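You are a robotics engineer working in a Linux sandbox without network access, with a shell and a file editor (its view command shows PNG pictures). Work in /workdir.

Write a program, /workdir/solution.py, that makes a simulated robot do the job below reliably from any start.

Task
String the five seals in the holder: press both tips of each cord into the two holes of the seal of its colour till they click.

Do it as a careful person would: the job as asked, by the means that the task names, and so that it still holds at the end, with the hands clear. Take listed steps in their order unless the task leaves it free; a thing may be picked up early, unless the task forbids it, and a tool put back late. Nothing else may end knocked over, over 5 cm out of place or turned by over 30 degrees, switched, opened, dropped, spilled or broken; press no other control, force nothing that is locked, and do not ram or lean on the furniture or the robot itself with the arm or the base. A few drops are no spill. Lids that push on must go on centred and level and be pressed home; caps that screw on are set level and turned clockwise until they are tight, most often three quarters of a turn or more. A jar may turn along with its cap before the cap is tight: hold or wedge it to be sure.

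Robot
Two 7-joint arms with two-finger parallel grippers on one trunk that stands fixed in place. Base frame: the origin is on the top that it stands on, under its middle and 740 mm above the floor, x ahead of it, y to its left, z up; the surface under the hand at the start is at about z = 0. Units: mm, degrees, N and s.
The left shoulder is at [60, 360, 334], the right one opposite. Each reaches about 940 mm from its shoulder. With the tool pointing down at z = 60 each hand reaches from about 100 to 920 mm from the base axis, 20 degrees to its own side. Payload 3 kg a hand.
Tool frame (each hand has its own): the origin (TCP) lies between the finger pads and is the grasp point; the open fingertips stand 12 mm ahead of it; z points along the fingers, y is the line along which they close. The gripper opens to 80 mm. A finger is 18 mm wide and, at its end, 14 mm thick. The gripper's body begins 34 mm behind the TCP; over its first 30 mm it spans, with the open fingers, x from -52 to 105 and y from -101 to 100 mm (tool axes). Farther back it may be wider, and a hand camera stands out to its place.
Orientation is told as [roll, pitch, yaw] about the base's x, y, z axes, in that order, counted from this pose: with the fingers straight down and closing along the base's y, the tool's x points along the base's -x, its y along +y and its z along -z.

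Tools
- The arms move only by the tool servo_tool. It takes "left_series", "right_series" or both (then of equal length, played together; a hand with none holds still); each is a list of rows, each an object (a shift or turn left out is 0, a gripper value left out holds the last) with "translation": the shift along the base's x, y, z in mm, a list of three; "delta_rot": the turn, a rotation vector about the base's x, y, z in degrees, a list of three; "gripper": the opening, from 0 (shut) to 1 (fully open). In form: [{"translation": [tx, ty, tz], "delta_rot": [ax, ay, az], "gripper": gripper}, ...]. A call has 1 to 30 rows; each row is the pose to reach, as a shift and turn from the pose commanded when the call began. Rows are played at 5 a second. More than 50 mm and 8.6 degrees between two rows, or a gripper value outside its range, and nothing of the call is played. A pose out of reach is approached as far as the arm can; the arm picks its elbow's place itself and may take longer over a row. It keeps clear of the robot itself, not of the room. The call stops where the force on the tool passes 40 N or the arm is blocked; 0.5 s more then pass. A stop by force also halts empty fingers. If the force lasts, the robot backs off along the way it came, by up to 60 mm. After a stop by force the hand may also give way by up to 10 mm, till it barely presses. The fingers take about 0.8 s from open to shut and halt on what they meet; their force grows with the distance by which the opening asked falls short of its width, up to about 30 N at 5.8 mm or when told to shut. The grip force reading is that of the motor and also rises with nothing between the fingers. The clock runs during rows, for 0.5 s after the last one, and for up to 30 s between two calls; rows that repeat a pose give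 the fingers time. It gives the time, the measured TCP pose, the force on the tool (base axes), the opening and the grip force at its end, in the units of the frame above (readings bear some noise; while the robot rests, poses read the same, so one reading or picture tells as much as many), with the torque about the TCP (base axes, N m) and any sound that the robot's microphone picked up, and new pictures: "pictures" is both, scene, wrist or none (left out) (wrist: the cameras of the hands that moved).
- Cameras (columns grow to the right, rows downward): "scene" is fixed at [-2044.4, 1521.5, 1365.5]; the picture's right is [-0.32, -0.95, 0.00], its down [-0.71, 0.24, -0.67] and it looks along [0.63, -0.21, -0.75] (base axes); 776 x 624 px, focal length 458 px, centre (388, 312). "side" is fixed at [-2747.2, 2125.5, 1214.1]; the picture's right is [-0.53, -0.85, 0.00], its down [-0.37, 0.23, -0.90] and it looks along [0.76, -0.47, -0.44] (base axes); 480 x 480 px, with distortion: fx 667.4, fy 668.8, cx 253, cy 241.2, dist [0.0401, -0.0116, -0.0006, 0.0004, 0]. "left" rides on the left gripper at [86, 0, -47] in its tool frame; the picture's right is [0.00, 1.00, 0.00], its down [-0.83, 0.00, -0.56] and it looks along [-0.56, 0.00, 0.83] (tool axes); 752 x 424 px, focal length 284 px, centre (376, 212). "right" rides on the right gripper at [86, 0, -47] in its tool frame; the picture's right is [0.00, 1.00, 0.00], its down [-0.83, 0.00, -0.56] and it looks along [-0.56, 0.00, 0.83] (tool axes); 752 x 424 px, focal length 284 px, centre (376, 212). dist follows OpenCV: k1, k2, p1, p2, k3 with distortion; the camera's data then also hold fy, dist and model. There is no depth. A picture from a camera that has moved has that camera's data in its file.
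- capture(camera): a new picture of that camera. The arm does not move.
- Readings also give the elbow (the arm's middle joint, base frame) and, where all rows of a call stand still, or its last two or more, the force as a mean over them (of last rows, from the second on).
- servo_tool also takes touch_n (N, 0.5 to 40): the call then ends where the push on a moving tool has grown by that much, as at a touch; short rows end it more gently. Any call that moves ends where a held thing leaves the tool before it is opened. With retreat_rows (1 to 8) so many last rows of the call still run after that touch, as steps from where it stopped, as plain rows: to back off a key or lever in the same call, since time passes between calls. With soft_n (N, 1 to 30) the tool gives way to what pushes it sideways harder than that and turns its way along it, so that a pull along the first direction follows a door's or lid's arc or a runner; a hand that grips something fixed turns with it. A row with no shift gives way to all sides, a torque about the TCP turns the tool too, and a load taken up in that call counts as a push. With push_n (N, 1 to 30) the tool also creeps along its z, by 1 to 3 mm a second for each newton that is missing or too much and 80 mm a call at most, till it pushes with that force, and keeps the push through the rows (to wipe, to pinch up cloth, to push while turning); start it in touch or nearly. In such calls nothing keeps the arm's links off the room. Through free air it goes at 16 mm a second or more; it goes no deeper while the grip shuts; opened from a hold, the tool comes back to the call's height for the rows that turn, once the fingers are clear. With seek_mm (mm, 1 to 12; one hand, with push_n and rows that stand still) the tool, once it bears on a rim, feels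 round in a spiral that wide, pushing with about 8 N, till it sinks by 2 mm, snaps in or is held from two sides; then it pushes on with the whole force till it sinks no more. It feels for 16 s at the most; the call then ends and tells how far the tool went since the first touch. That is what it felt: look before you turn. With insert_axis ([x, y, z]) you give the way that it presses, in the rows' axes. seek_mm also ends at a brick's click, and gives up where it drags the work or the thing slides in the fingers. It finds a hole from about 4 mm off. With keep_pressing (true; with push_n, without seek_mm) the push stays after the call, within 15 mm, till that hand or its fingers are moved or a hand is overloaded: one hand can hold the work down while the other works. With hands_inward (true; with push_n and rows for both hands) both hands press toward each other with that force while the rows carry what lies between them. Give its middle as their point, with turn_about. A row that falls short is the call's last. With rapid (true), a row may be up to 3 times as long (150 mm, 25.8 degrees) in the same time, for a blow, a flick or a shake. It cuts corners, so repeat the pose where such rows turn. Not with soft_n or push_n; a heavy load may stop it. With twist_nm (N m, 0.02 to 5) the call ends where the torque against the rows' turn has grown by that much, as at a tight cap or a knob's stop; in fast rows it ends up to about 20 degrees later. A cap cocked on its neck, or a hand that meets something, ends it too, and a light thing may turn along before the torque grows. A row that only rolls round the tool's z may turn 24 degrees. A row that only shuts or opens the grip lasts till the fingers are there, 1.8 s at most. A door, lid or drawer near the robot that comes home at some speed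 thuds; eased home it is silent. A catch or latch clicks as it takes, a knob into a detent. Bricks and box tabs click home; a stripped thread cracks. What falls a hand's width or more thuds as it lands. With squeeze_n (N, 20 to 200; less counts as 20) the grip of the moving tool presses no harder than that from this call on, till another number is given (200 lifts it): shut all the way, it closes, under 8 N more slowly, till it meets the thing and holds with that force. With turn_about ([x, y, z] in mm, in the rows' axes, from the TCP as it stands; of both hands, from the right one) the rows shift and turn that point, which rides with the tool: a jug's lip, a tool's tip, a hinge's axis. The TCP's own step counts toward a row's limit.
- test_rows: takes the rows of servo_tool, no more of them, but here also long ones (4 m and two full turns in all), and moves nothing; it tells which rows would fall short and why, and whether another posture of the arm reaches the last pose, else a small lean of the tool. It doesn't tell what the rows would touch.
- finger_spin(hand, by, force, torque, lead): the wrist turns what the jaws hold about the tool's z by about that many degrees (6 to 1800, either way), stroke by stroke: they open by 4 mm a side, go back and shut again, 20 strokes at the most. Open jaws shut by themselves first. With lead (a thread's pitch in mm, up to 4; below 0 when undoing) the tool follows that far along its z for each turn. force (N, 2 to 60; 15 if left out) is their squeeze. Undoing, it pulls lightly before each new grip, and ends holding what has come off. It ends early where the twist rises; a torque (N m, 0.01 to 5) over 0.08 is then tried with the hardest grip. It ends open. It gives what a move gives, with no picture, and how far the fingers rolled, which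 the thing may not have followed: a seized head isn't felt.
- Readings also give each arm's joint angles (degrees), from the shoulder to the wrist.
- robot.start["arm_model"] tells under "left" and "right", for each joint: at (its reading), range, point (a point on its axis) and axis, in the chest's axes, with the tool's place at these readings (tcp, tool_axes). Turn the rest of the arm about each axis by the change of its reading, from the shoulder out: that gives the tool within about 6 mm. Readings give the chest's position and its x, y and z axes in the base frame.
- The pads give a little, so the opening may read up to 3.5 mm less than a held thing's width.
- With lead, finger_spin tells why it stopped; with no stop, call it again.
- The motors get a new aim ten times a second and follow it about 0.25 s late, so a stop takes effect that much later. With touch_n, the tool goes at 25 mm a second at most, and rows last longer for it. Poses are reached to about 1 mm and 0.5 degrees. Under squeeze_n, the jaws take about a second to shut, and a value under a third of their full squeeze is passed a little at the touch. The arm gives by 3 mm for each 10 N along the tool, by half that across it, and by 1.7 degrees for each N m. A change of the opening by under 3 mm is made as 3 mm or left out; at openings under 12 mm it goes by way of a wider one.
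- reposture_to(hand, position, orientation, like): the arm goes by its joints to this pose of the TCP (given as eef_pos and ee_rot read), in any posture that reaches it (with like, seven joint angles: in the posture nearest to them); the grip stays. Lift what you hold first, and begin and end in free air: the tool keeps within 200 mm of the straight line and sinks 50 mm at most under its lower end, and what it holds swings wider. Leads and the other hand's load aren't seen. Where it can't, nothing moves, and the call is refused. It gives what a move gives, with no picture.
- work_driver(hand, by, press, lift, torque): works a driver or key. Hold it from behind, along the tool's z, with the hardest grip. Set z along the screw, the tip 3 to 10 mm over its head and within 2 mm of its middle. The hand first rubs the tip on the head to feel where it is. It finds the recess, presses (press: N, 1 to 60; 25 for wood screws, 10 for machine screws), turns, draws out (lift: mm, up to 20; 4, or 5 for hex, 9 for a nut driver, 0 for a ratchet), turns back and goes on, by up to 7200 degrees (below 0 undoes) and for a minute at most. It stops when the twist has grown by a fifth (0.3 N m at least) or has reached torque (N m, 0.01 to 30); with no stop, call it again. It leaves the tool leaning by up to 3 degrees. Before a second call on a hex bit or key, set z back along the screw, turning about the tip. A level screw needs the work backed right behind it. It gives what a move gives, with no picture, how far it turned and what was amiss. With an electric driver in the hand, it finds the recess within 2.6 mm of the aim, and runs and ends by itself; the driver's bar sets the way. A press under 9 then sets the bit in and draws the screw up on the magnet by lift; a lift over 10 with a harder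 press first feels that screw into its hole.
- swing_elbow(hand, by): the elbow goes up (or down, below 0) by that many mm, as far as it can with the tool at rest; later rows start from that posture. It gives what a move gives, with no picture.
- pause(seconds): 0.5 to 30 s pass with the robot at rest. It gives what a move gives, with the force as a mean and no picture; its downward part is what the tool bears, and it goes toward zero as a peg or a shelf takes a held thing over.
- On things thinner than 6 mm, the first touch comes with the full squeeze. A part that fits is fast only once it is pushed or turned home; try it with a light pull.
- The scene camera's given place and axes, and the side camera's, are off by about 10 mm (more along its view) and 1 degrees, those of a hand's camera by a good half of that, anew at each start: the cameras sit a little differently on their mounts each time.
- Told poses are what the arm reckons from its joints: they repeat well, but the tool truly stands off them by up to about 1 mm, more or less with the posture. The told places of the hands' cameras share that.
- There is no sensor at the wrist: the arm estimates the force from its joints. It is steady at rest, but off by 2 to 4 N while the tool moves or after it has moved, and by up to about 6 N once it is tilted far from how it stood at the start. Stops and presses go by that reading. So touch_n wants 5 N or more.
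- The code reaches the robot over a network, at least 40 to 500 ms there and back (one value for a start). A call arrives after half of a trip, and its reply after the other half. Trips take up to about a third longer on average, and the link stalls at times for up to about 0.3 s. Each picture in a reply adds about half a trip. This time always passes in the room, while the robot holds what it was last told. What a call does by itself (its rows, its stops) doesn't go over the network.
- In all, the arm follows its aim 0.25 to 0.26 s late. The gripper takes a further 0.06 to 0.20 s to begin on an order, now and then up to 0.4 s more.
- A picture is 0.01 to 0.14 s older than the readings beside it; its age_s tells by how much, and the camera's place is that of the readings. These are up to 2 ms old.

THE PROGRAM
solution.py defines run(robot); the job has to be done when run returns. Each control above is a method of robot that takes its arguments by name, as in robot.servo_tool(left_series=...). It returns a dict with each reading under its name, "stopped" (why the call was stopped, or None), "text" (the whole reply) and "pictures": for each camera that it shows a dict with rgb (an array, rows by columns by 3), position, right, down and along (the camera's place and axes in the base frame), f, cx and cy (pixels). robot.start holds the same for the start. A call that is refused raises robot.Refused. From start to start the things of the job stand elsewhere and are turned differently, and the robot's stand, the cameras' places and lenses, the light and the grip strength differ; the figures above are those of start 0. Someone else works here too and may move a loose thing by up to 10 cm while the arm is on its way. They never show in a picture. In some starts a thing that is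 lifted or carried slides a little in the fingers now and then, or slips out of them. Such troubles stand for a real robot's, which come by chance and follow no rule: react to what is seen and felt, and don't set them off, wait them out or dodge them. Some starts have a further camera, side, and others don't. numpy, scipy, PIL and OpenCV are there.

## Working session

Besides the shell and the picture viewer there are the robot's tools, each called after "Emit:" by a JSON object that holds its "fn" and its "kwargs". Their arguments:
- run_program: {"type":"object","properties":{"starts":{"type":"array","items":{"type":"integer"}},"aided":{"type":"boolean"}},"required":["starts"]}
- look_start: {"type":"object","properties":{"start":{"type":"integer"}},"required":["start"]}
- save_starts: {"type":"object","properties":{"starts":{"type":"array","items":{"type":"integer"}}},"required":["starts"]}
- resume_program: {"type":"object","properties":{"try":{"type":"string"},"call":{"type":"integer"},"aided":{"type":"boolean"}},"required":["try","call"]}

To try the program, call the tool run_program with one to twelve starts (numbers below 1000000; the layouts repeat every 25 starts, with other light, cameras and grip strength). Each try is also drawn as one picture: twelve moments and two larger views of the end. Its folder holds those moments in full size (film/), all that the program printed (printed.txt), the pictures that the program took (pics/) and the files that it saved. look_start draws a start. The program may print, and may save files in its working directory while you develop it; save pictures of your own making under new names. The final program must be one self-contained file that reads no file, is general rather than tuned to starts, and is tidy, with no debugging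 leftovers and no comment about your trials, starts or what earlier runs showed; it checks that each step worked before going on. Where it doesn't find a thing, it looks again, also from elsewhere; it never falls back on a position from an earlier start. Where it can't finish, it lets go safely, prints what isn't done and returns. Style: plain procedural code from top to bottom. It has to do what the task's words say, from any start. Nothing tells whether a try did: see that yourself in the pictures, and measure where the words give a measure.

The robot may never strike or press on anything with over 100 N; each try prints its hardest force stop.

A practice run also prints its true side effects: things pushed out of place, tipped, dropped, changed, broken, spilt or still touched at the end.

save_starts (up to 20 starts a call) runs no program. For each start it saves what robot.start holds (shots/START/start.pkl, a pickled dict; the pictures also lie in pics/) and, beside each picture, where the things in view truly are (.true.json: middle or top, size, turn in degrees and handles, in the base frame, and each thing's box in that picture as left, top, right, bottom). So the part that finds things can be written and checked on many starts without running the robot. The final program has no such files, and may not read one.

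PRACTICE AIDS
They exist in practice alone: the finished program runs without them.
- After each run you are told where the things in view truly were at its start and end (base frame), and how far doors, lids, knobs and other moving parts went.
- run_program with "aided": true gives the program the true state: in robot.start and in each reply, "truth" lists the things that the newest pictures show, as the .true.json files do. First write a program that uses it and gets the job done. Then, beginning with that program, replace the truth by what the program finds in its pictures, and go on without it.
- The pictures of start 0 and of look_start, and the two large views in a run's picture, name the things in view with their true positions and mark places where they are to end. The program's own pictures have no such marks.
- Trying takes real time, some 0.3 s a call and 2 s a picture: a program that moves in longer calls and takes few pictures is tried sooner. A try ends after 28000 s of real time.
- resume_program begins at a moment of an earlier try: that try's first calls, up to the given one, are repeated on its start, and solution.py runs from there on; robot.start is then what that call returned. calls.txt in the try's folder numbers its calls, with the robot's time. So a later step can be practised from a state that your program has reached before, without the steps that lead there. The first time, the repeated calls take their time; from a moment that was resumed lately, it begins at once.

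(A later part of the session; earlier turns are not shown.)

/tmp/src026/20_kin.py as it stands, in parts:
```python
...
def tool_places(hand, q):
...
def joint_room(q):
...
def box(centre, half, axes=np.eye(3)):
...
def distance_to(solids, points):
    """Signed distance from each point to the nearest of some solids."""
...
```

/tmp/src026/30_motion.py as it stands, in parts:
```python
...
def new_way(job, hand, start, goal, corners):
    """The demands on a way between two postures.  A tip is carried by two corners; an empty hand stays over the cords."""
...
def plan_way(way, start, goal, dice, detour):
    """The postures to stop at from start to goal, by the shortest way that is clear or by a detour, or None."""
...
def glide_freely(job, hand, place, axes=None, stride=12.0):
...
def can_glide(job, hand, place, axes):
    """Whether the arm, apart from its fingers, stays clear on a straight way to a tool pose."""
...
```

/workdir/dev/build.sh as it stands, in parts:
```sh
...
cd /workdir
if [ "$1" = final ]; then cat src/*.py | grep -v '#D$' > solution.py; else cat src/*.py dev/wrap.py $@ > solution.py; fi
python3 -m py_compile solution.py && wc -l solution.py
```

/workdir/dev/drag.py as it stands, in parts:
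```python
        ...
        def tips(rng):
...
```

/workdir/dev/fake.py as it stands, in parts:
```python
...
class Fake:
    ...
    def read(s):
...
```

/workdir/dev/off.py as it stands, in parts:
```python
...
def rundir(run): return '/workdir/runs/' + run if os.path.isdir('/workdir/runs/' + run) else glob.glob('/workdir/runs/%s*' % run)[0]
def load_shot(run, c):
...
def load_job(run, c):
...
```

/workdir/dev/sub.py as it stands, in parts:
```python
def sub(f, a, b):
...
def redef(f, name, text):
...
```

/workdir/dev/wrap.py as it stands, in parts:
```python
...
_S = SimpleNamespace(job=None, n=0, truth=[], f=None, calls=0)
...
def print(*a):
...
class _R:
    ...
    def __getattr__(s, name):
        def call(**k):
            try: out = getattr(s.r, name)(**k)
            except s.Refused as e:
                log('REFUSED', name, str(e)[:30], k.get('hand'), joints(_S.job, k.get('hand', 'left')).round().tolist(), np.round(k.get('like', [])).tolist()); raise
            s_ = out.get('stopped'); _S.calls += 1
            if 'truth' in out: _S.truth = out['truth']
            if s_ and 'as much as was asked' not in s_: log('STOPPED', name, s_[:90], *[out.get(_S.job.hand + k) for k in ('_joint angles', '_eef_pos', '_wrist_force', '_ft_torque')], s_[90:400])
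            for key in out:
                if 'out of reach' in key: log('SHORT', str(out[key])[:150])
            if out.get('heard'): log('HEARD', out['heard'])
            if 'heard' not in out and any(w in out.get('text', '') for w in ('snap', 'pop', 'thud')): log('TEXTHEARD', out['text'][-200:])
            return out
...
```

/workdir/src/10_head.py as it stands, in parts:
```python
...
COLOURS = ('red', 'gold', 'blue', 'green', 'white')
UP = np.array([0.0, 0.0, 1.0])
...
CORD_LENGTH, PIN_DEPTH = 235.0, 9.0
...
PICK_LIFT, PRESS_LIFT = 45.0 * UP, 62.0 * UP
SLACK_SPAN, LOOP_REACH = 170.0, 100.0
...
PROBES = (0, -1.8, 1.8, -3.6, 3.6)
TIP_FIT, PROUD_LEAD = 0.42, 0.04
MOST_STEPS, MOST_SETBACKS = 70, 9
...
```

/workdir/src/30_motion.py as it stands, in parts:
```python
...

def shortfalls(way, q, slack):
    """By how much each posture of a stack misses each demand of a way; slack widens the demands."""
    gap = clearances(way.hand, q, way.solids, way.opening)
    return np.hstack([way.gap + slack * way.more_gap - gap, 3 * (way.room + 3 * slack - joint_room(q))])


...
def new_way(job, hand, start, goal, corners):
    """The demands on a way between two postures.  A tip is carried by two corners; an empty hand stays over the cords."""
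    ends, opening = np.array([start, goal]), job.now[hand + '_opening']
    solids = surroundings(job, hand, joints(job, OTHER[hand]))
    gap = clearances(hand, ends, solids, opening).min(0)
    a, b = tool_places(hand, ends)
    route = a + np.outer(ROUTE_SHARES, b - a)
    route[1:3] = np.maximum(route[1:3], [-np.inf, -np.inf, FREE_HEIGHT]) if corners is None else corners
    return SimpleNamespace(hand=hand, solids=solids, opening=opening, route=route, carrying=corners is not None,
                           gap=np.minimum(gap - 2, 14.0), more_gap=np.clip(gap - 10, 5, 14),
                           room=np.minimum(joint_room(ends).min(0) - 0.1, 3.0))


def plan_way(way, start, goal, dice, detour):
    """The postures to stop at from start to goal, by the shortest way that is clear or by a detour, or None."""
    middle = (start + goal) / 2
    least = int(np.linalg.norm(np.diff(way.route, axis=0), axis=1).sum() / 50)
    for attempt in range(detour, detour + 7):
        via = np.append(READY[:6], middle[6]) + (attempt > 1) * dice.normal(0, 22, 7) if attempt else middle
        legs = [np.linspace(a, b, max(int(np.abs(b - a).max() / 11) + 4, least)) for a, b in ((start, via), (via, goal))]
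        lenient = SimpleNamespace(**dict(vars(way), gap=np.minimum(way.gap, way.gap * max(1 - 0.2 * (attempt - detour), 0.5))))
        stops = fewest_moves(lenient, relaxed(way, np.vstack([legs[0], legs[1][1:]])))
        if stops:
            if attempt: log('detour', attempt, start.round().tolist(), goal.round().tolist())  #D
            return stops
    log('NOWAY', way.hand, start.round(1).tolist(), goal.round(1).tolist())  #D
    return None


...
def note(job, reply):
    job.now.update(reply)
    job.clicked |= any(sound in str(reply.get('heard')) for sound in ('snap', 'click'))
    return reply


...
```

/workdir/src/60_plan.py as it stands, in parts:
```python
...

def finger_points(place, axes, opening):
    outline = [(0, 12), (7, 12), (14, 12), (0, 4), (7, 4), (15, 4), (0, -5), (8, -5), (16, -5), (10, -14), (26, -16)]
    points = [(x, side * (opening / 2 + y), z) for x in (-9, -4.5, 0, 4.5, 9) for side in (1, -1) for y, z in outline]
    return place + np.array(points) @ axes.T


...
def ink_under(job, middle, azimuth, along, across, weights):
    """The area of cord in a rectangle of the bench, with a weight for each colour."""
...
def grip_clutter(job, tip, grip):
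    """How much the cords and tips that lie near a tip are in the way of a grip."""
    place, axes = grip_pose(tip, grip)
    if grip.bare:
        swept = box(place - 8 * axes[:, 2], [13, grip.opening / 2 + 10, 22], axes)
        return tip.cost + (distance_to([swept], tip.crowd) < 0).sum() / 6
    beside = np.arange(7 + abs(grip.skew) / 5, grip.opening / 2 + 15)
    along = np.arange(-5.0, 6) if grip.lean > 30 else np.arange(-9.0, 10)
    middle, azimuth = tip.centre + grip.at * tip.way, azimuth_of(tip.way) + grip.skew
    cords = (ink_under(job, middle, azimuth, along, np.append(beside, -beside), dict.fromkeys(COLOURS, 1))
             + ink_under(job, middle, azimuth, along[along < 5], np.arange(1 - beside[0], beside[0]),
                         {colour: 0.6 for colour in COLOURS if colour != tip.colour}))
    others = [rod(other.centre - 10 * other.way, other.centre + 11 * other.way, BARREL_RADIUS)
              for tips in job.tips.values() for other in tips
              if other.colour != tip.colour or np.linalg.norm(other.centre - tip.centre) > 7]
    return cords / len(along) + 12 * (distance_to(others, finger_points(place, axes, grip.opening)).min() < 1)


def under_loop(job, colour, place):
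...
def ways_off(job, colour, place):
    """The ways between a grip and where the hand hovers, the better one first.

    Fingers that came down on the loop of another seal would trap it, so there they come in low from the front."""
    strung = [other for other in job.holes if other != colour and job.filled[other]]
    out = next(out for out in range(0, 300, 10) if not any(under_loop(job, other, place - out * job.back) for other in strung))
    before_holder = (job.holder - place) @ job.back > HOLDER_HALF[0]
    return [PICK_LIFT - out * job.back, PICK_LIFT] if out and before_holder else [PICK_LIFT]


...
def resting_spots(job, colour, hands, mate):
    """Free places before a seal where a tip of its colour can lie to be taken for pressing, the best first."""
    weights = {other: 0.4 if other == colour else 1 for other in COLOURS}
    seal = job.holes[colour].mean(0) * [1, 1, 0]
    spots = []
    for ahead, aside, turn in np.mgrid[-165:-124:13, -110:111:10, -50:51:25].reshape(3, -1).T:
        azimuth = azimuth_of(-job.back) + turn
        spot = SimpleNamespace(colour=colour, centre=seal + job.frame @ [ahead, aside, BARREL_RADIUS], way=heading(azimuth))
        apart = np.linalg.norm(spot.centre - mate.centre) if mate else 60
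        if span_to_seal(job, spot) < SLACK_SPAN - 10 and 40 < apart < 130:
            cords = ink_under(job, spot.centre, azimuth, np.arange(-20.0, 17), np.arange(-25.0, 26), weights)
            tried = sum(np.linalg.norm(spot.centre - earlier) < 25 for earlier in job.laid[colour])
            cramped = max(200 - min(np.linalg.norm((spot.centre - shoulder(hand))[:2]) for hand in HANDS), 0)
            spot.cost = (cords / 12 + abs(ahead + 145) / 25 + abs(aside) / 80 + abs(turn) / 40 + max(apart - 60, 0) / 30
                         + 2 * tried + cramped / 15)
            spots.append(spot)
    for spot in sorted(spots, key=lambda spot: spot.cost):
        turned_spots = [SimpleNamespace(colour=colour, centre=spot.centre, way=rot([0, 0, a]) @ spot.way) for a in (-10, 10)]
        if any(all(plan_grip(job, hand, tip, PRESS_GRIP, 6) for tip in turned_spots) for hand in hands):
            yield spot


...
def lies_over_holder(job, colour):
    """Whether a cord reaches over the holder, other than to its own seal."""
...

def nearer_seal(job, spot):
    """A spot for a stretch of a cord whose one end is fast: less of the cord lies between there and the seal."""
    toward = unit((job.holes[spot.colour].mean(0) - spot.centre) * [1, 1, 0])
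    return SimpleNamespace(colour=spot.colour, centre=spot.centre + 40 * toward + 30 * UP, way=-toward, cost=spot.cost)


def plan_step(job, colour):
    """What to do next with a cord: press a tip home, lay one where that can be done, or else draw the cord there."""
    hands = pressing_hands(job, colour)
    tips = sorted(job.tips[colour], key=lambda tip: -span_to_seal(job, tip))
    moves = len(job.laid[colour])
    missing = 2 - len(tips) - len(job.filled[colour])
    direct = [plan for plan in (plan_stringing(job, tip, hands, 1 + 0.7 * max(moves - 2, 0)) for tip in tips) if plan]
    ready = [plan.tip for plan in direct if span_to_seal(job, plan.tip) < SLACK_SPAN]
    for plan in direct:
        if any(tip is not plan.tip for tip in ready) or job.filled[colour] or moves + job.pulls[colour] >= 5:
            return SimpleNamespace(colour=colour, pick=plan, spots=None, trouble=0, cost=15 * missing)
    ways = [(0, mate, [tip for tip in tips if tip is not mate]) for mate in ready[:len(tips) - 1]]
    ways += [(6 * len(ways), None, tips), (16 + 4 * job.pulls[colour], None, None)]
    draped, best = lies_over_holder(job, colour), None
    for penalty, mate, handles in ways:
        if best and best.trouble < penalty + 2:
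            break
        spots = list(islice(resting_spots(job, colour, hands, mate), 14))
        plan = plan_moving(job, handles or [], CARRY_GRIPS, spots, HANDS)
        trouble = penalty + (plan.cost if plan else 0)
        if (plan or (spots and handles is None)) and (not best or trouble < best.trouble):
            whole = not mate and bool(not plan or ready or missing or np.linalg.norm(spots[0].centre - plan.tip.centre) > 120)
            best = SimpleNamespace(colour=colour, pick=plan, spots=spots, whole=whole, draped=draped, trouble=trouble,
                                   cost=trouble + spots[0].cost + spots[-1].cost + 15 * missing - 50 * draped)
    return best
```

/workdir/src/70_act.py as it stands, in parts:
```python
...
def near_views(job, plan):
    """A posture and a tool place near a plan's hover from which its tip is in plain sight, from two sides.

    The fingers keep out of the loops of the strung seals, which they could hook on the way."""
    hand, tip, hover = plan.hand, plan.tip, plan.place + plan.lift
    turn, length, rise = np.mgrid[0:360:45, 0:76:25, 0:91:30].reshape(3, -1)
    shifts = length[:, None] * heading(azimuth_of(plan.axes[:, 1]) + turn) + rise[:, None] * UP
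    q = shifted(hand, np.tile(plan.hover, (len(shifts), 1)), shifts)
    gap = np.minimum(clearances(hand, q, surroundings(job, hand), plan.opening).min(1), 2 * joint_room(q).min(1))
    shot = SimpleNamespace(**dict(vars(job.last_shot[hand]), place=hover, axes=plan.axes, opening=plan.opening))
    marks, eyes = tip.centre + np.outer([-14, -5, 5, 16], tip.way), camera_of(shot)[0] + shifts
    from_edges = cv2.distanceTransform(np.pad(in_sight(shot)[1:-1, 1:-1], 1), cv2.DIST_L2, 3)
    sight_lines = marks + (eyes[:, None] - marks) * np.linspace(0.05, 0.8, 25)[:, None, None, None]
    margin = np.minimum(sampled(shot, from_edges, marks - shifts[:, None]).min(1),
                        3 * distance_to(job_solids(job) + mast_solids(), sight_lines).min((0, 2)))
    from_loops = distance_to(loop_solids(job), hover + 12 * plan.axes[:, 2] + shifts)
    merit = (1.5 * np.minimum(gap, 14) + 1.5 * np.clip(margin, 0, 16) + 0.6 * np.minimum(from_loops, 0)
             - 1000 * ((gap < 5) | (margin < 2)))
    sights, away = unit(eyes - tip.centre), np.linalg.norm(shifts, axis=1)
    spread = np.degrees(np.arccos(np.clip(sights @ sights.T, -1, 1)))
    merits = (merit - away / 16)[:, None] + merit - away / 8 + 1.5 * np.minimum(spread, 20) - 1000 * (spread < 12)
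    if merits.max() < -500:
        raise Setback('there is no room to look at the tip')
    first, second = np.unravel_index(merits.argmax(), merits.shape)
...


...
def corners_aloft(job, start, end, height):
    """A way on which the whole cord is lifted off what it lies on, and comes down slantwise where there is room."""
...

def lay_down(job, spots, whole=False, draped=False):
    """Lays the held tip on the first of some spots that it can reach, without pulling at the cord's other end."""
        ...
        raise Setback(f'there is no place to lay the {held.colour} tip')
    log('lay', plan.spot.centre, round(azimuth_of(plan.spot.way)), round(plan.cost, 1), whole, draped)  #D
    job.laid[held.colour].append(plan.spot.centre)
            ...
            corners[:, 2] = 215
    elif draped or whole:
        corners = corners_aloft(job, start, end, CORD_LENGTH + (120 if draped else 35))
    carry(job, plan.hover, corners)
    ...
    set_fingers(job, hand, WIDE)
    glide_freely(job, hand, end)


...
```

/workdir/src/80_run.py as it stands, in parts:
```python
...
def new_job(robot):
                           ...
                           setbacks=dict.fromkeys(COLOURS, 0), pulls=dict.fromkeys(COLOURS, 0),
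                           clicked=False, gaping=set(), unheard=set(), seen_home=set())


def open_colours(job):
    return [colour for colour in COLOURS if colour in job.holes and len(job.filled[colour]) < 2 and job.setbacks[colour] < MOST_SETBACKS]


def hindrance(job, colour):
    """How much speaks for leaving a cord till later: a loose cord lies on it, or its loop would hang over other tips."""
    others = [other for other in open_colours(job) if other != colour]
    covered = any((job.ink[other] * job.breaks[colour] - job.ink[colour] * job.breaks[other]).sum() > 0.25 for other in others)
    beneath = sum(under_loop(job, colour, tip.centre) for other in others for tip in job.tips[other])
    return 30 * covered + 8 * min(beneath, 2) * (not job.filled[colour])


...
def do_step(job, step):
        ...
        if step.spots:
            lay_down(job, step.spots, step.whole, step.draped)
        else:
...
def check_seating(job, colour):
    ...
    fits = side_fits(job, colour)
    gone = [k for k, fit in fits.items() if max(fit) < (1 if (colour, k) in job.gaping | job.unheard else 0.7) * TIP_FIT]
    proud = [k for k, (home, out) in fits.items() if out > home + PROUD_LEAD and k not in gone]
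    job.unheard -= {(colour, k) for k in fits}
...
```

```bash
cd /workdir && sed -n '116,138p;192,211p' src/20_kin.py; grep -n "loop_solids\|under_loop" src/*.py
```

```text
def box(centre, half, axes=np.eye(3)):
    return np.asarray(centre, float), np.asarray(axes, float), np.asarray(half, float), 0.0


def rod(a, b, radius):
    """A capsule, told as a box without width that has a rounded skin."""
    a, b = np.asarray(a, float), np.asarray(b, float)
    z = unit(b - a)
    x = unit(np.cross(z, [0.31, 0.77, 0.55]))
    return (a + b) / 2, np.stack([x, np.cross(z, x), z], 1), np.array([0, 0, np.linalg.norm(b - a) / 2]), radius


def distance_to(solids, points):
    """Signed distance from each point to the nearest of some solids."""
    flat = np.ascontiguousarray(points.reshape(-1, 3).T, np.float32)
    nearest = np.full(flat.shape[1], 1e4, np.float32)
    for centre, axes, half, skin in solids:
        d = np.abs(np.float32(axes.T) @ flat - np.float32(centre @ axes)[:, None]) - np.float32(half)[:, None]
        out = np.maximum(d, 0)
        gap = np.sqrt((out * out).sum(0)) + np.minimum(d.max(0), 0) - np.float32(skin)
        np.minimum(nearest, gap, out=nearest)
    return nearest.reshape(points.shape[:-1]).astype(float)

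def clearances(hand, q, solids, opening):
    """For a stack of postures, how far each ball of the arm is from the solids and from the arm's own links."""
    balls = arm_balls(opening)
    frames = body_frames(hand, q)
    link, radius = balls[:, 0].astype(int), balls[:, 4]
    centres = np.concatenate([frames[k][0][:, None] + balls[link == k, 1:4] @ frames[k][1].transpose(0, 2, 1)
                              for k in range(1, 7)], 1)
    gap = distance_to(solids, centres)
    gap[:, link >= 4] = np.minimum(gap[:, link >= 4], distance_to(base_solids(hand), centres[:, link >= 4]))
    own = [(0, link >= 4, SHOULDER_SOLIDS), (4, (link == 6) & (balls[:, 3] > -100), FOREARM_SOLIDS)]
    for k, chosen, parts in own:
        local = (centres[:, chosen] - frames[k][0][:, None]) @ frames[k][1]
        gap[:, chosen] = np.minimum(gap[:, chosen], distance_to(parts, local))
    return gap - radius


SHOULDER_SOLIDS = [rod((0, -80, 0), (0, 80, 0), 60), rod((0, 0, -120), (0, -70, -20), 60)]
FOREARM_SOLIDS = [rod((0, 0, 0), (0, 80, 0), 48), rod((0, 85, 0), (0, 70, -200), 36)]


src/20_kin.py:179:def loop_solids(job):
src/60_plan.py:57:def under_loop(job, colour, place):
src/60_plan.py:66:    out = next(out for out in range(0, 300, 10) if not any(under_loop(job, other, place - out * job.back) for other in strung))
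src/70_act.py:18:    from_loops = distance_to(loop_solids(job), hover + 12 * plan.axes[:, 2] + shifts)
src/80_run.py:24:    beneath = sum(under_loop(job, colour, tip.centre) for other in others for tip in job.tips[other])
```

```bash
cd /workdir && cat > /tmp/e3.py <<'EOF'
exec(open('/workdir/dev/sub.py').read())
sub('src/20_kin.py','''def box(centre, half, axes=np.eye(3)):
    return np.asarray(centre, float), np.asarray(axes, float), np.asarray(half, float), 0.0''','''def box(centre, half, axes=np.eye(3), skin=0.0):
    return np.asarray(centre, float), np.asarray(axes, float), np.asarray(half, float), skin''')
redef('src/20_kin.py','loop_solids','''
def fast_colours(job, but):
    """The cords, but for one, that have a tip in their seal.  A finger that hooks one would tear it out."""
    return [colour for colour in job.holes if job.filled[colour] and colour != but]


def loop_solids(job, but):
    """The room in which the fast cords, but for one, may hang."""
    return [box(job.holes[colour].mean(0) - 4 * UP, [38, 38, 0], skin=57) for colour in fast_colours(job, but)]
''')
sub('src/30_motion.py','''    return np.hstack([way.gap + slack * way.more_gap - gap, 3 * (way.room + 3 * slack - joint_room(q))])
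''','''    return np.hstack([way.gap + slack * way.more_gap - gap, 3 * (way.room + 3 * slack - joint_room(q)),
                      0.6 * (way.loop_gap + 10 * slack - loop_gaps(way.hand, q, way.loops))])
''')
sub('src/30_motion.py','''def shortfalls(''','''def loop_gaps(hand, q, loops):
    places = tool_places(hand, q)
    return np.reshape([distance_to([loop], places) for loop in loops], (-1, len(q))).T


def shortfalls(''')
sub('src/30_motion.py','''    a, b = tool_places(hand, ends)
''','''    loops = loop_solids(job, job.held and job.held.colour)
    a, b = tool_places(hand, ends)
''')
sub('src/30_motion.py','''                           room=np.minimum(joint_room(ends).min(0) - 0.1, 3.0))''','''                           loops=loops, loop_gap=np.minimum(loop_gaps(hand, ends, loops).min(0) - 4, 12 + opening / 2),
                           room=np.minimum(joint_room(ends).min(0) - 0.1, 3.0))''')
sub('src/30_motion.py','''        lenient = SimpleNamespace(**dict(vars(way), gap=np.minimum(way.gap, way.gap * max(1 - 0.2 * (attempt - detour), 0.5))))
''','''        failed = attempt - detour
        lenient = SimpleNamespace(**dict(vars(way), gap=np.minimum(way.gap, way.gap * max(1 - 0.2 * failed, 0.5)),
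                                         loop_gap=way.loop_gap - 8 * failed))
''')
sub('src/30_motion.py','''    job.clicked |= any(sound in str(reply.get('heard')) for sound in ('snap', 'click'))
''','''    heard = str(reply.get('heard'))
    job.clicked |= 'snap' in heard or 'click' in heard
    job.popped |= 'pop' in heard
''')
sub('src/80_run.py','clicked=False, gaping','clicked=False, popped=False, gaping')
sub('src/80_run.py','''    gone = [k for k, fit in fits.items() if max(fit) < (1 if (colour, k) in job.gaping | job.unheard else 0.7) * TIP_FIT]
''','''    doubts = {k: ((colour, k) in job.gaping) * (1 + job.popped) + ((colour, k) in job.unheard) for k in fits}
    gone = [k for k, fit in fits.items() if max(fit) < (0.7 + 0.3 * min(doubts[k], 2)) * TIP_FIT]
''')
sub('src/70_act.py','distance_to(loop_solids(job), hover + 12 * plan.axes[:, 2] + shifts)','distance_to(loop_solids(job, tip.colour), hover + shifts)')
sub('src/70_act.py','0.6 * np.minimum(from_loops, 0)','0.6 * np.minimum(from_loops, 22)')
sub('src/60_plan.py','''    strung = [other for other in job.holes if other != colour and job.filled[other]]
    out = next(out for out in range(0, 300, 10) if not any(under_loop(job, other, place - out * job.back) for other in strung))
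''','''    out = next(out for out in range(0, 300, 10) if not under_loops(job, fast_colours(job, colour), place - out * job.back))
''')
redef('src/60_plan.py','under_loop','''
def under_loops(job, colours, place):
    return any(np.linalg.norm((place - job.holes[colour].mean(0))[:2]) < LOOP_REACH for colour in colours)
''')
sub('src/60_plan.py','''    cords = (ink_under(job, middle, azimuth, along, np.append(beside, -beside), dict.fromkeys(COLOURS, 1))
             + ink_under(job, middle, azimuth, along[along < 5], np.arange(1 - beside[0], beside[0]),
                         {colour: 0.6 for colour in COLOURS if colour != tip.colour}))
''','''    pinched = {**dict.fromkeys(COLOURS, 0.6), **dict.fromkeys(fast_colours(job, tip.colour), 5), tip.colour: 0}
    cords = (ink_under(job, middle, azimuth, along, np.append(beside, -beside), dict.fromkeys(COLOURS, 1))
             + ink_under(job, middle, azimuth, along[along < 5], np.arange(1 - beside[0], beside[0]), pinched))
''')
sub('src/60_plan.py','''                         + 2 * tried + cramped / 15)''','''                         + 2 * tried + cramped / 15 + under_loops(job, fast_colours(job, colour), spot.centre - 42 * spot.way))''')
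sub('src/60_plan.py','''def nearer_seal(''','''def crossings(job, colour):
    """For each other loose cord, how plainly it is seen to pass over a cord, and under it."""
    return [((job.ink[other] * job.breaks[colour]).sum(), (job.ink[colour] * job.breaks[other]).sum())
            for other in open_colours(job) if other != colour]


def nearer_seal(''')
sub('src/60_plan.py','''    draped, best = lies_over_holder(job, colour), None
''','''    draped, best = lies_over_holder(job, colour), None
    tangled = any(over + (-under if moves else under) > PLAIN_CROSSING for over, under in crossings(job, colour))
''')
sub('src/60_plan.py','''            whole = not mate and bool(not plan or ready or missing or np.linalg.norm(spots[0].centre - plan.tip.centre) > 120)
            best = SimpleNamespace(colour=colour, pick=plan, spots=spots, whole=whole, draped=draped, trouble=trouble,
                                   cost=trouble + spots[0].cost + spots[-1].cost + 15 * missing - 50 * draped)
''','''            whole = not mate and (not plan or ready or missing or tangled or np.linalg.norm(spots[0].centre - plan.tip.centre) > 120)
            aloft = bool(whole or draped) * (CORD_LENGTH + (120 if draped or tangled else 35))
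            best = SimpleNamespace(colour=colour, pick=plan, spots=spots, aloft=aloft, draped=draped, trouble=trouble,
                                   cost=trouble + spots[0].cost + spots[-1].cost + 15 * missing - 50 * draped)
''')
sub('src/10_head.py','TIP_FIT, PROUD_LEAD = 0.42, 0.04','TIP_FIT, PROUD_LEAD, PLAIN_CROSSING = 0.42, 0.04, 0.25')
sub('src/70_act.py','def lay_down(job, spots, whole=False, draped=False):','def lay_down(job, spots, aloft=0, draped=False):')
sub('src/70_act.py','round(plan.cost, 1), whole','round(plan.cost, 1), aloft')
sub('src/70_act.py','''    elif draped or whole:
        corners = corners_aloft(job, start, end, CORD_LENGTH + (120 if draped else 35))''','''    elif aloft:
        corners = corners_aloft(job, start, end, aloft)''')
sub('src/70_act.py','''    glide_freely(job, hand, end)
''','''    glide_freely(job, hand, plan.place + PICK_LIFT if can_glide(job, hand, plan.place + PICK_LIFT, plan.axes) else end)
''')
sub('src/80_run.py','step.whole','step.aloft')
redef('src/80_run.py','hindrance','''
def hindrance(job, colour):
    """How much speaks for leaving a cord till later: a loose cord lies on it, or its loop would hang over other tips."""
    covered = any(over - under > PLAIN_CROSSING for over, under in crossings(job, colour))
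    beneath = sum(under_loops(job, [colour], tip.centre) for other in open_colours(job) if other != colour for tip in job.tips[other])
    return 30 * covered + 8 * min(beneath, 2) * (not job.filled[colour])
''')
redef('src/80_run.py','open_colours','')
sub('src/60_plan.py','''def finger_points(''','''def open_colours(job):
    return [colour for colour in COLOURS if colour in job.holes and len(job.filled[colour]) < 2 and job.setbacks[colour] < MOST_SETBACKS]


def finger_points(''')
sub('dev/wrap.py','''            if 'truth' in out:''','''            if name == 'reposture_to' and _S.job.held: _S.top = max(getattr(_S, 'top', 0), out[k['hand'] + '_eef_pos'][2])
            elif getattr(_S, 'top', 0) and not _S.job.held:
                if _S.top > 170: log('top', round(_S.top))
                _S.top = 0
            if 'truth' in out:''')
EOF
python3 /tmp/e3.py; dev/build.sh; ls dev /tmp/p1[0-2].py; cat > /tmp/p21.py <<'EOF'
exec(open('/workdir/dev/off.py').read())
import time
from multiprocessing import Pool
log=lambda *a:0
# ways between consecutive shots of a run: failures and depth in the loop zones, with and without the loop demand
def one(d):
    global loop_solids
    real=loop_solids
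    d=os.path.basename(d); jobs=sorted(map(num,glob.glob(rundir(d)+'/job*.pkl'))); shots=sorted(map(num,glob.glob(rundir(d)+'/shot*.pkl')))
    out=[]
    for j in jobs[6:-3:2]:
        job=load_job(d,j); k=min(i for i,s in enumerate(shots) if s>j)
        a,b=load_shot(d,shots[k]),load_shot(d,shots[k+1])
        if a.hand!=b.hand: continue
        r=[]
        for use in (0,1):
            loop_solids=real if use else (lambda *a:[])
            t=time.time(); way=new_way(job,a.hand,b.q,a.q,None); st=plan_way(way,b.q,a.q,job.dice,0)
            L=real(job,None)
            if st and L:
                Q=np.vstack([np.linspace(x,y,30) for x,y in zip([b.q]+st,st)]); g=loop_gaps(a.hand,Q,L).min(1)
                r+=[min(g.min()-min(g[0],g[-1],20),0),len(st),time.time()-t]
            else: r+=[0,99*(not st),time.time()-t]
        out.append(r)
    loop_solids=real
    return out
with Pool(2) as p: R=np.array(sum(p.map(one,sorted(glob.glob('/workdir/runs/027_*'))),[]))
print(len(R)); print(np.percentile(R,[0,5,20,50,90,99,100],axis=0).round(1))
EOF
time python3 /tmp/p21.py
```

```text
1976 solution.py
/tmp/p10.py
/tmp/p11.py
/tmp/p12.py

dev:
aims.py
base.py
build.sh
col.py
data.py
drag.py
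ds.py
exp.py
exp2.py
exp3.py
exp4.py
exp5.py
exp6.py
exp7.py
exp8.py
exp9.py
fake.py
fin.py
gapset.py
kin.py
layouts.pkl
lg.sh
mont.py
mounts_cam.pkl
mounts_eef.pkl
names.py
off.py
pic.py
probe.py
probes.py
seat.py
starts.pkl
sub.py
sum.py
tails.py
track.py
ways.py
wrap.py
125
[[-38.2   0.    0.   -9.4   0.    0. ]
 [-32.9   1.    0.   -2.6   1.    0. ]
 [-10.9   1.    0.    0.    1.    0. ]
 [  0.    2.    0.    0.    2.    0. ]
 [  0.    2.    0.1   0.    3.    0.1]
 [  0.    3.    0.1   0.    4.    0.2]
 [  0.    4.    0.2   0.    5.    0.3]]
real	0m23.633s
user	0m40.581s
sys	0m4.502s
```

Emit:
{"fn": "run_program", "kwargs": {"starts": [522,547,518,524,502,513,523,514,506,516,515,500], "aided": true}}

```text
start 522: the program ran to its end; ended at 1219 s after 915 calls; force stops 0; side effects: none; picture: runs/028_start522/film.png
truly, at the start (base frame, mm): seal chart middle [429.0, 34.0, 89.0], turned -104.0 degrees; white seal middle [271.0, -130.0, 31.0], turned -90.0 degrees; green seal middle [271.0, -50.0, 31.0], turned -90.0 degrees; box of seals middle [516.0, 600.0, 50.0], turned -85.0 degrees; green cord cone middle [556.0, -470.0, 84.0], turned -90.0 degrees; red seal middle [271.0, 190.0, 31.0], turned -90.0 degrees; gold seal middle [271.0, 110.0, 31.0], turned -90.0 degrees
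truly, at the end (base frame, mm): red cord middle [236.0, 201.0, 67.0]; red cord tip middle [271.0, 180.0, 60.0], turned -27.0 degrees; red cord tip middle [271.0, 201.0, 60.0], turned 10.0 degrees; gold cord middle [293.0, 137.0, 53.0]; gold cord tip middle [271.0, 120.0, 60.0], turned 109.0 degrees; blue cord middle [240.0, 38.0, 57.0]; blue cord tip middle [271.0, 20.0, 60.0], turned 114.0 degrees; blue cord tip middle [271.0, 41.0, 60.0], turned -64.0 degrees; green cord middle [272.0, -94.0, 83.0]; green cord tip middle [271.0, -61.0, 60.0], turned 11.0 degrees; green cord tip middle [271.0, -40.0, 60.0], turned -26.0 degrees; white cord middle [238.0, -143.0, 64.0]; white cord tip middle [271.0, -141.0, 60.0], turned -117.0 degrees; white cord tip middle [271.0, -120.0, 60.0], turned 154.0 degrees; green cord cone middle [556.0, -470.0, 84.0], turned -90.0 degrees; white cord cone middle [506.0, -590.0, 84.0], turned -90.0 degrees
All five seals are strung.

start 547: the program ran to its end; ended at 2522 s after 1511 calls; force stops 1, the hardest at 50 N; side effects: seal white tipped; pressed on wallx+ with the arm or base; picture: runs/028_start547/film.png
truly, at the start (base frame, mm): seal chart middle [429.0, 34.0, 89.0], turned -104.0 degrees; box of seals middle [516.0, 600.0, 50.0], turned -85.0 degrees; green seal middle [271.0, -50.0, 31.0], turned -90.0 degrees; white seal middle [271.0, -130.0, 31.0], turned -90.0 degrees; blue seal middle [271.0, 30.0, 31.0], turned -90.0 degrees; gold seal middle [271.0, 110.0, 31.0], turned -90.0 degrees
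truly, at the end (base frame, mm): green cord middle [239.0, -58.0, 67.0]; green cord tip middle [271.0, -40.0, 60.0], turned 19.0 degrees; green cord tip middle [271.0, -61.0, 60.0], turned 13.0 degrees; green cord cone middle [556.0, -470.0, 84.0], turned -90.0 degrees; white cord cone middle [506.0, -590.0, 84.0], turned -90.0 degrees; box of seals middle [516.0, 600.0, 50.0], turned -85.0 degrees
Not done: 2 white tip(s) not in the seal.

start 518: the program ran to its end; ended at 1868 s after 1088 calls; force stops 0; side effects: none; picture: runs/028_start518/film.png
truly, at the start (base frame, mm): seal chart middle [476.0, -17.0, 89.0], turned -100.0 degrees; box of seals middle [516.0, 600.0, 50.0], turned -85.0 degrees; red seal middle [271.0, 190.0, 31.0], turned -90.0 degrees; green seal middle [271.0, -50.0, 31.0], turned -90.0 degrees; white seal middle [271.0, -130.0, 31.0], turned -90.0 degrees; blue seal middle [271.0, 30.0, 31.0], turned -90.0 degrees; green cord cone middle [556.0, -470.0, 84.0], turned -90.0 degrees
truly, at the end (base frame, mm): red cord middle [235.0, 191.0, 61.0]; red cord tip middle [271.0, 180.0, 61.0], turned -26.0 degrees; red cord tip middle [271.0, 201.0, 60.0], turned 56.0 degrees; gold cord middle [265.0, 143.0, 69.0]; gold cord tip middle [271.0, 99.0, 60.0], turned -17.0 degrees; blue cord middle [237.0, 17.0, 64.0]; blue cord tip middle [271.0, 41.0, 60.0], turned -18.0 degrees; blue cord tip middle [271.0, 20.0, 60.0], turned 27.0 degrees; green cord middle [267.0, -15.0, 69.0]; green cord tip middle [271.0, -40.0, 60.0], turned 109.0 degrees; green cord tip middle [271.0, -61.0, 60.0], turned -18.0 degrees; white cord middle [291.0, -102.0, 66.0]; white cord tip middle [271.0, -141.0, 60.0], turned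 -153.0 degrees; white cord tip middle [271.0, -120.0, 60.0], turned 118.0 degrees; green cord cone middle [556.0, -470.0, 84.0], turned -90.0 degrees; white cord cone middle [506.0, -590.0, 84.0], turned -90.0 degrees
All five seals are strung.

start 524: the program ran to its end; ended at 1238 s after 1003 calls; force stops 0; side effects: none; picture: runs/028_start524/film.png
truly, at the start (base frame, mm): seal chart middle [419.0, -86.0, 89.0], turned -99.0 degrees; box of seals middle [516.0, 600.0, 50.0], turned -85.0 degrees; green seal middle [271.0, -50.0, 31.0], turned -90.0 degrees; white seal middle [271.0, -130.0, 31.0], turned -90.0 degrees; gold seal middle [271.0, 110.0, 31.0], turned -90.0 degrees
truly, at the end (base frame, mm): red cord middle [256.0, 154.0, 65.0]; red cord tip middle [271.0, 201.0, 61.0], turned 19.0 degrees; red cord tip middle [271.0, 180.0, 60.0], turned -106.0 degrees; gold cord middle [260.0, 111.0, 58.0]; gold cord tip middle [271.0, 120.0, 60.0], turned -170.0 degrees; gold cord tip middle [271.0, 99.0, 60.0], turned -35.0 degrees; blue cord middle [292.0, 3.0, 67.0]; blue cord tip middle [271.0, 20.0, 60.0], turned 70.0 degrees; blue cord tip middle [271.0, 41.0, 60.0], turned -22.0 degrees; green cord middle [268.0, -50.0, 65.0]; green cord tip middle [271.0, -40.0, 60.0], turned 161.0 degrees; green cord tip middle [271.0, -61.0, 60.0], turned -68.0 degrees; white cord middle [244.0, -154.0, 62.0]; white cord tip middle [271.0, -119.0, 60.0], turned -49.0 degrees; white cord tip middle [271.0, -140.0, 60.0], turned -71.0 degrees; green cord cone middle [556.0, -470.0, 84.0], turned -90.0 degrees
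All five seals are strung.

start 502: the program ran to its end; ended at 1962 s after 1427 calls; force stops 0; side effects: none; picture: runs/028_start502/film.png
truly, at the start (base frame, mm): seal chart middle [453.0, 5.0, 89.0], turned -67.0 degrees; green cord cone middle [556.0, -570.0, 84.0], turned -90.0 degrees; white seal middle [271.0, -230.0, 31.0], turned -90.0 degrees; gold seal middle [271.0, 10.0, 31.0], turned -90.0 degrees; blue seal middle [271.0, -70.0, 31.0], turned -90.0 degrees; red seal middle [271.0, 90.0, 31.0], turned -90.0 degrees; white cord cone middle [506.0, -690.0, 84.0], turned -90.0 degrees
truly, at the end (base frame, mm): red cord middle [263.0, 80.0, 64.0]; red cord tip middle [271.0, 79.0, 60.0], turned 116.0 degrees; red cord tip middle [271.0, 100.0, 60.0], turned 78.0 degrees; gold cord middle [279.0, 40.0, 73.0]; gold cord tip middle [271.0, 0.0, 60.0], turned -14.0 degrees; gold cord tip middle [271.0, 21.0, 60.0], turned -60.0 degrees; blue cord middle [245.0, -88.0, 58.0]; blue cord tip middle [271.0, -59.0, 60.0], turned 27.0 degrees; blue cord tip middle [272.0, -80.0, 60.0], turned 35.0 degrees; green cord middle [266.0, -155.0, 66.0]; green cord tip middle [271.0, -139.0, 60.0], turned -34.0 degrees; green cord tip middle [271.0, -160.0, 60.0], turned -116.0 degrees; white cord middle [247.0, -250.0, 61.0]; white cord tip middle [271.0, -220.0, 60.0], turned 141.0 degrees; white cord tip middle [271.0, -241.0, 60.0], turned -57.0 degrees; green cord cone middle [556.0, -570.0, 84.0], turned -90.0 degrees
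All five seals are strung.

start 513: the program ran to its end; ended at 1504 s after 1104 calls; force stops 0; side effects: none; picture: runs/028_start513/film.png
truly, at the start (base frame, mm): seal chart middle [481.0, 14.0, 89.0], turned -114.0 degrees; box of seals middle [516.0, 600.0, 50.0], turned -85.0 degrees; green seal middle [271.0, -50.0, 31.0], turned -90.0 degrees; white seal middle [271.0, -130.0, 31.0], turned -90.0 degrees; gold seal middle [271.0, 110.0, 31.0], turned -90.0 degrees
truly, at the end (base frame, mm): red cord middle [274.0, 224.0, 67.0]; red cord tip middle [271.0, 200.0, 60.0], turned 76.0 degrees; red cord tip middle [271.0, 179.0, 60.0], turned 72.0 degrees; gold cord middle [250.0, 134.0, 62.0]; gold cord tip middle [271.0, 121.0, 60.0], turned -108.0 degrees; blue cord middle [266.0, 62.0, 62.0]; blue cord tip middle [271.0, 41.0, 60.0], turned 9.0 degrees; green cord middle [249.0, -22.0, 63.0]; green cord tip middle [271.0, -39.0, 60.0], turned 145.0 degrees; green cord tip middle [271.0, -61.0, 60.0], turned -162.0 degrees; white cord middle [251.0, -100.0, 61.0]; white cord tip middle [271.0, -119.0, 60.0], turned 116.0 degrees; white cord tip middle [271.0, -140.0, 60.0], turned 84.0 degrees; green cord cone middle [556.0, -470.0, 84.0], turned -90.0 degrees; white cord cone middle [506.0, -590.0, 84.0], turned -90.0 degrees; box of seals middle [516.0, 600.0, 50.0], turned -85.0 degrees
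All five seals are strung.

start 523: the program ran to its end; ended at 1520 s after 1044 calls; force stops 0; side effects: none; picture: runs/028_start523/film.png
truly, at the start (base frame, mm): seal chart middle [452.0, 47.0, 89.0], turned -116.0 degrees; box of seals middle [516.0, 650.0, 50.0], turned -85.0 degrees; blue seal middle [271.0, 80.0, 31.0], turned -90.0 degrees; gold seal middle [271.0, 160.0, 31.0], turned -90.0 degrees; white seal middle [271.0, -80.0, 31.0], turned -90.0 degrees
truly, at the end (base frame, mm): red cord middle [299.0, 234.0, 63.0]; red cord tip middle [271.0, 230.0, 60.0], turned 153.0 degrees; red cord tip middle [271.0, 251.0, 60.0], turned -117.0 degrees; gold cord middle [251.0, 140.0, 65.0]; gold cord tip middle [271.0, 171.0, 60.0], turned -35.0 degrees; gold cord tip middle [271.0, 150.0, 60.0], turned 109.0 degrees; blue cord middle [245.0, 92.0, 59.0]; blue cord tip middle [271.0, 91.0, 60.0], turned -118.0 degrees; blue cord tip middle [271.0, 70.0, 60.0], turned 17.0 degrees; green cord middle [279.0, -25.0, 65.0]; green cord tip middle [271.0, 11.0, 60.0], turned 106.0 degrees; green cord tip middle [271.0, -11.0, 60.0], turned 128.0 degrees; white cord middle [285.0, -113.0, 67.0]; white cord tip middle [271.0, -70.0, 60.0], turned 11.0 degrees; white cord tip middle [271.0, -91.0, 60.0], turned -79.0 degrees; white cord cone middle [506.0, -540.0, 84.0], turned -90.0 degrees
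All five seals are strung.

start 514: the program ran to its end; ended at 1240 s after 947 calls; force stops 0; side effects: none; picture: runs/028_start514/film.png
truly, at the start (base frame, mm): red cord middle [113.0, -181.0, 2.0]; gold cord middle [131.0, 181.0, 2.0]; gold cord tip middle [200.0, 163.0, 4.0], turned -121.0 degrees; blue cord middle [43.0, -219.0, 2.0]; green cord middle [120.0, 31.0, 2.0]; white cord middle [122.0, -66.0, 2.0]; seal chart middle [537.0, -70.0, 89.0], turned -92.0 degrees; green cord cone middle [556.0, -570.0, 84.0], turned -90.0 degrees; white seal middle [271.0, -230.0, 31.0], turned -90.0 degrees; blue seal middle [271.0, -70.0, 31.0], turned -90.0 degrees; gold seal middle [271.0, 10.0, 31.0], turned -90.0 degrees; white cord cone middle [506.0, -690.0, 84.0], turned -90.0 degrees; green seal middle [271.0, -150.0, 31.0], turned -90.0 degrees; red seal middle [271.0, 90.0, 31.0], turned -90.0 degrees
truly, at the end (base frame, mm): red cord middle [288.0, 59.0, 69.0]; red cord tip middle [271.0, 100.0, 60.0], turned 153.0 degrees; red cord tip middle [271.0, 79.0, 60.0], turned 162.0 degrees; gold cord middle [291.0, 37.0, 63.0]; gold cord tip middle [271.0, -1.0, 60.0], turned -62.0 degrees; gold cord tip middle [271.0, 20.0, 60.0], turned 116.0 degrees; blue cord middle [258.0, -106.0, 67.0]; blue cord tip middle [271.0, -80.0, 60.0], turned -27.0 degrees; blue cord tip middle [271.0, -59.0, 60.0], turned -79.0 degrees; green cord middle [254.0, -128.0, 56.0]; green cord tip middle [271.0, -139.0, 60.0], turned 17.0 degrees; green cord tip middle [271.0, -160.0, 60.0], turned -118.0 degrees; white cord middle [236.0, -243.0, 64.0]; white cord tip middle [271.0, -220.0, 60.0], turned -11.0 degrees; white cord tip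 middle [271.0, -241.0, 60.0], turned -55.0 degrees; green cord cone middle [556.0, -570.0, 84.0], turned -90.0 degrees
All five seals are strung.

start 506: the program ran to its end; ended at 1747 s after 1084 calls; force stops 0; side effects: none; picture: runs/028_start506/film.png
truly, at the start (base frame, mm): seal chart middle [442.0, 71.0, 89.0], turned -98.0 degrees; green cord cone middle [556.0, -520.0, 84.0], turned -90.0 degrees; red seal middle [271.0, 140.0, 31.0], turned -90.0 degrees; white seal middle [271.0, -180.0, 31.0], turned -90.0 degrees; box of seals middle [516.0, 550.0, 50.0], turned -85.0 degrees; green seal middle [271.0, -100.0, 31.0], turned -90.0 degrees; blue seal middle [271.0, -20.0, 31.0], turned -90.0 degrees
truly, at the end (base frame, mm): red cord middle [250.0, 112.0, 57.0]; red cord tip middle [271.0, 129.0, 60.0], turned -26.0 degrees; red cord tip middle [271.0, 150.0, 60.0], turned 17.0 degrees; gold cord middle [241.0, 82.0, 68.0]; gold cord tip middle [271.0, 49.0, 60.0], turned 62.0 degrees; gold cord tip middle [271.0, 70.0, 60.0], turned 16.0 degrees; blue cord middle [258.0, -57.0, 65.0]; blue cord tip middle [271.0, -10.0, 60.0], turned -32.0 degrees; blue cord tip middle [271.0, -31.0, 60.0], turned 156.0 degrees; green cord middle [247.0, -102.0, 66.0]; green cord tip middle [271.0, -90.0, 60.0], turned 27.0 degrees; green cord tip middle [271.0, -111.0, 60.0], turned -98.0 degrees; white cord middle [257.0, -141.0, 66.0]; white cord tip middle [271.0, -169.0, 61.0], turned -50.0 degrees; white cord tip middle [271.0, -190.0, 60.0], turned -28.0 degrees; green cord cone middle [556.0, -520.0, 84.0], turned -90.0 degrees
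All five seals are strung.

start 516: the program ran to its end; ended at 1676 s after 960 calls; force stops 0; side effects: none; picture: runs/028_start516/film.png
truly, at the start (base frame, mm): green cord cone middle [556.0, -570.0, 84.0], turned -90.0 degrees; seal chart middle [483.0, -58.0, 89.0], turned -111.0 degrees; white cord cone middle [506.0, -690.0, 84.0], turned -90.0 degrees; white seal middle [271.0, -230.0, 31.0], turned -90.0 degrees; green seal middle [271.0, -150.0, 31.0], turned -90.0 degrees
truly, at the end (base frame, mm): red cord middle [307.0, 87.0, 60.0]; red cord tip middle [271.0, 80.0, 60.0], turned 25.0 degrees; red cord tip middle [272.0, 100.0, 60.0], turned 70.0 degrees; gold cord middle [269.0, 45.0, 68.0]; gold cord tip middle [271.0, 20.0, 60.0], turned 171.0 degrees; blue cord middle [255.0, -63.0, 55.0]; blue cord tip middle [271.0, -59.0, 60.0], turned -76.0 degrees; green cord middle [248.0, -124.0, 62.0]; green cord tip middle [271.0, -139.0, 60.0], turned -80.0 degrees; green cord tip middle [271.0, -160.0, 60.0], turned -114.0 degrees; white cord middle [300.0, -220.0, 67.0]; white cord tip middle [271.0, -219.0, 60.0], turned -17.0 degrees; green cord cone middle [556.0, -570.0, 84.0], turned -90.0 degrees; box of seals middle [516.0, 500.0, 50.0], turned -85.0 degrees; white cord cone middle [506.0, -690.0, 84.0], turned -90.0 degrees; white seal middle [271.0, -230.0, 31.0], turned -89.0 degrees
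All five seals are strung.

start 515: the program ran to its end; ended at 1279 s after 964 calls; force stops 0; side effects: none; picture: runs/028_start515/film.png
truly, at the start (base frame, mm): red cord middle [107.0, -4.0, 2.0]; red cord tip middle [175.0, -23.0, 4.0], turned -122.0 degrees; red cord tip middle [155.0, -56.0, 4.0], turned -122.0 degrees; gold cord middle [111.0, 179.0, 2.0]; gold cord tip middle [175.0, 210.0, 4.0], turned -80.0 degrees; gold cord tip middle [182.0, 172.0, 4.0], turned -80.0 degrees; blue cord middle [55.0, -139.0, 2.0]; blue cord tip middle [125.0, -123.0, 4.0], turned -93.0 degrees; blue cord tip middle [123.0, -162.0, 4.0], turned -93.0 degrees; green cord middle [131.0, 118.0, 2.0]; green cord tip middle [198.0, 139.0, 4.0], turned -87.0 degrees; green cord tip middle [201.0, 94.0, 4.0], turned -86.0 degrees; white cord middle [96.0, 91.0, 2.0]; white cord tip middle [151.0, 70.0, 4.0], turned -117.0 degrees; white cord tip middle [147.0, 29.0, 4.0], turned -125.0 degrees; seal chart middle [471.0, 5.0, 89.0], turned -107.0 degrees
truly, at the end (base frame, mm): red cord middle [244.0, 214.0, 66.0]; red cord tip middle [272.0, 201.0, 60.0], turned -174.0 degrees; red cord tip middle [271.0, 180.0, 60.0], turned 109.0 degrees; gold cord middle [296.0, 134.0, 69.0]; gold cord tip middle [271.0, 99.0, 60.0], turned 28.0 degrees; blue cord middle [306.0, 43.0, 68.0]; blue cord tip middle [271.0, 40.0, 60.0], turned 79.0 degrees; blue cord tip middle [272.0, 19.0, 60.0], turned 28.0 degrees; green cord middle [236.0, -44.0, 62.0]; green cord tip middle [271.0, -60.0, 60.0], turned -28.0 degrees; green cord tip middle [271.0, -39.0, 60.0], turned 103.0 degrees; white cord middle [277.0, -107.0, 76.0]; white cord tip middle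 [271.0, -141.0, 60.0], turned -152.0 degrees; white cord tip middle [271.0, -120.0, 60.0], turned -116.0 degrees; green cord cone middle [556.0, -470.0, 84.0], turned -90.0 degrees; white cord cone middle [506.0, -590.0, 84.0], turned -90.0 degrees
All five seals are strung.

start 500: the program ran to its end; ended at 1341 s after 1047 calls; force stops 0; side effects: none; picture: runs/028_start500/film.png
truly, at the start (base frame, mm): seal chart middle [434.0, -86.0, 89.0], turned -72.0 degrees; box of seals middle [516.0, 600.0, 50.0], turned -85.0 degrees; green cord cone middle [556.0, -470.0, 84.0], turned -90.0 degrees
truly, at the end (base frame, mm): red cord middle [234.0, 190.0, 63.0]; red cord tip middle [271.0, 201.0, 60.0], turned -80.0 degrees; red cord tip middle [271.0, 180.0, 60.0], turned -163.0 degrees; gold cord middle [265.0, 145.0, 67.0]; gold cord tip middle [271.0, 100.0, 60.0], turned -152.0 degrees; gold cord tip middle [271.0, 121.0, 60.0], turned -22.0 degrees; blue cord middle [247.0, 7.0, 59.0]; blue cord tip middle [271.0, 19.0, 60.0], turned 144.0 degrees; blue cord tip middle [271.0, 40.0, 60.0], turned 65.0 degrees; green cord middle [244.0, -29.0, 58.0]; green cord tip middle [271.0, -40.0, 60.0], turned 154.0 degrees; green cord tip middle [271.0, -61.0, 60.0], turned 57.0 degrees; white cord middle [257.0, -98.0, 64.0]; white cord tip middle [271.0, -141.0, 60.0], turned -63.0 degrees; white cord tip middle [271.0, -120.0, 61.0], turned -66.0 degrees; green cord cone middle [556.0, -470.0, 84.0], turned -90.0 degrees
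All five seals are strung.
```

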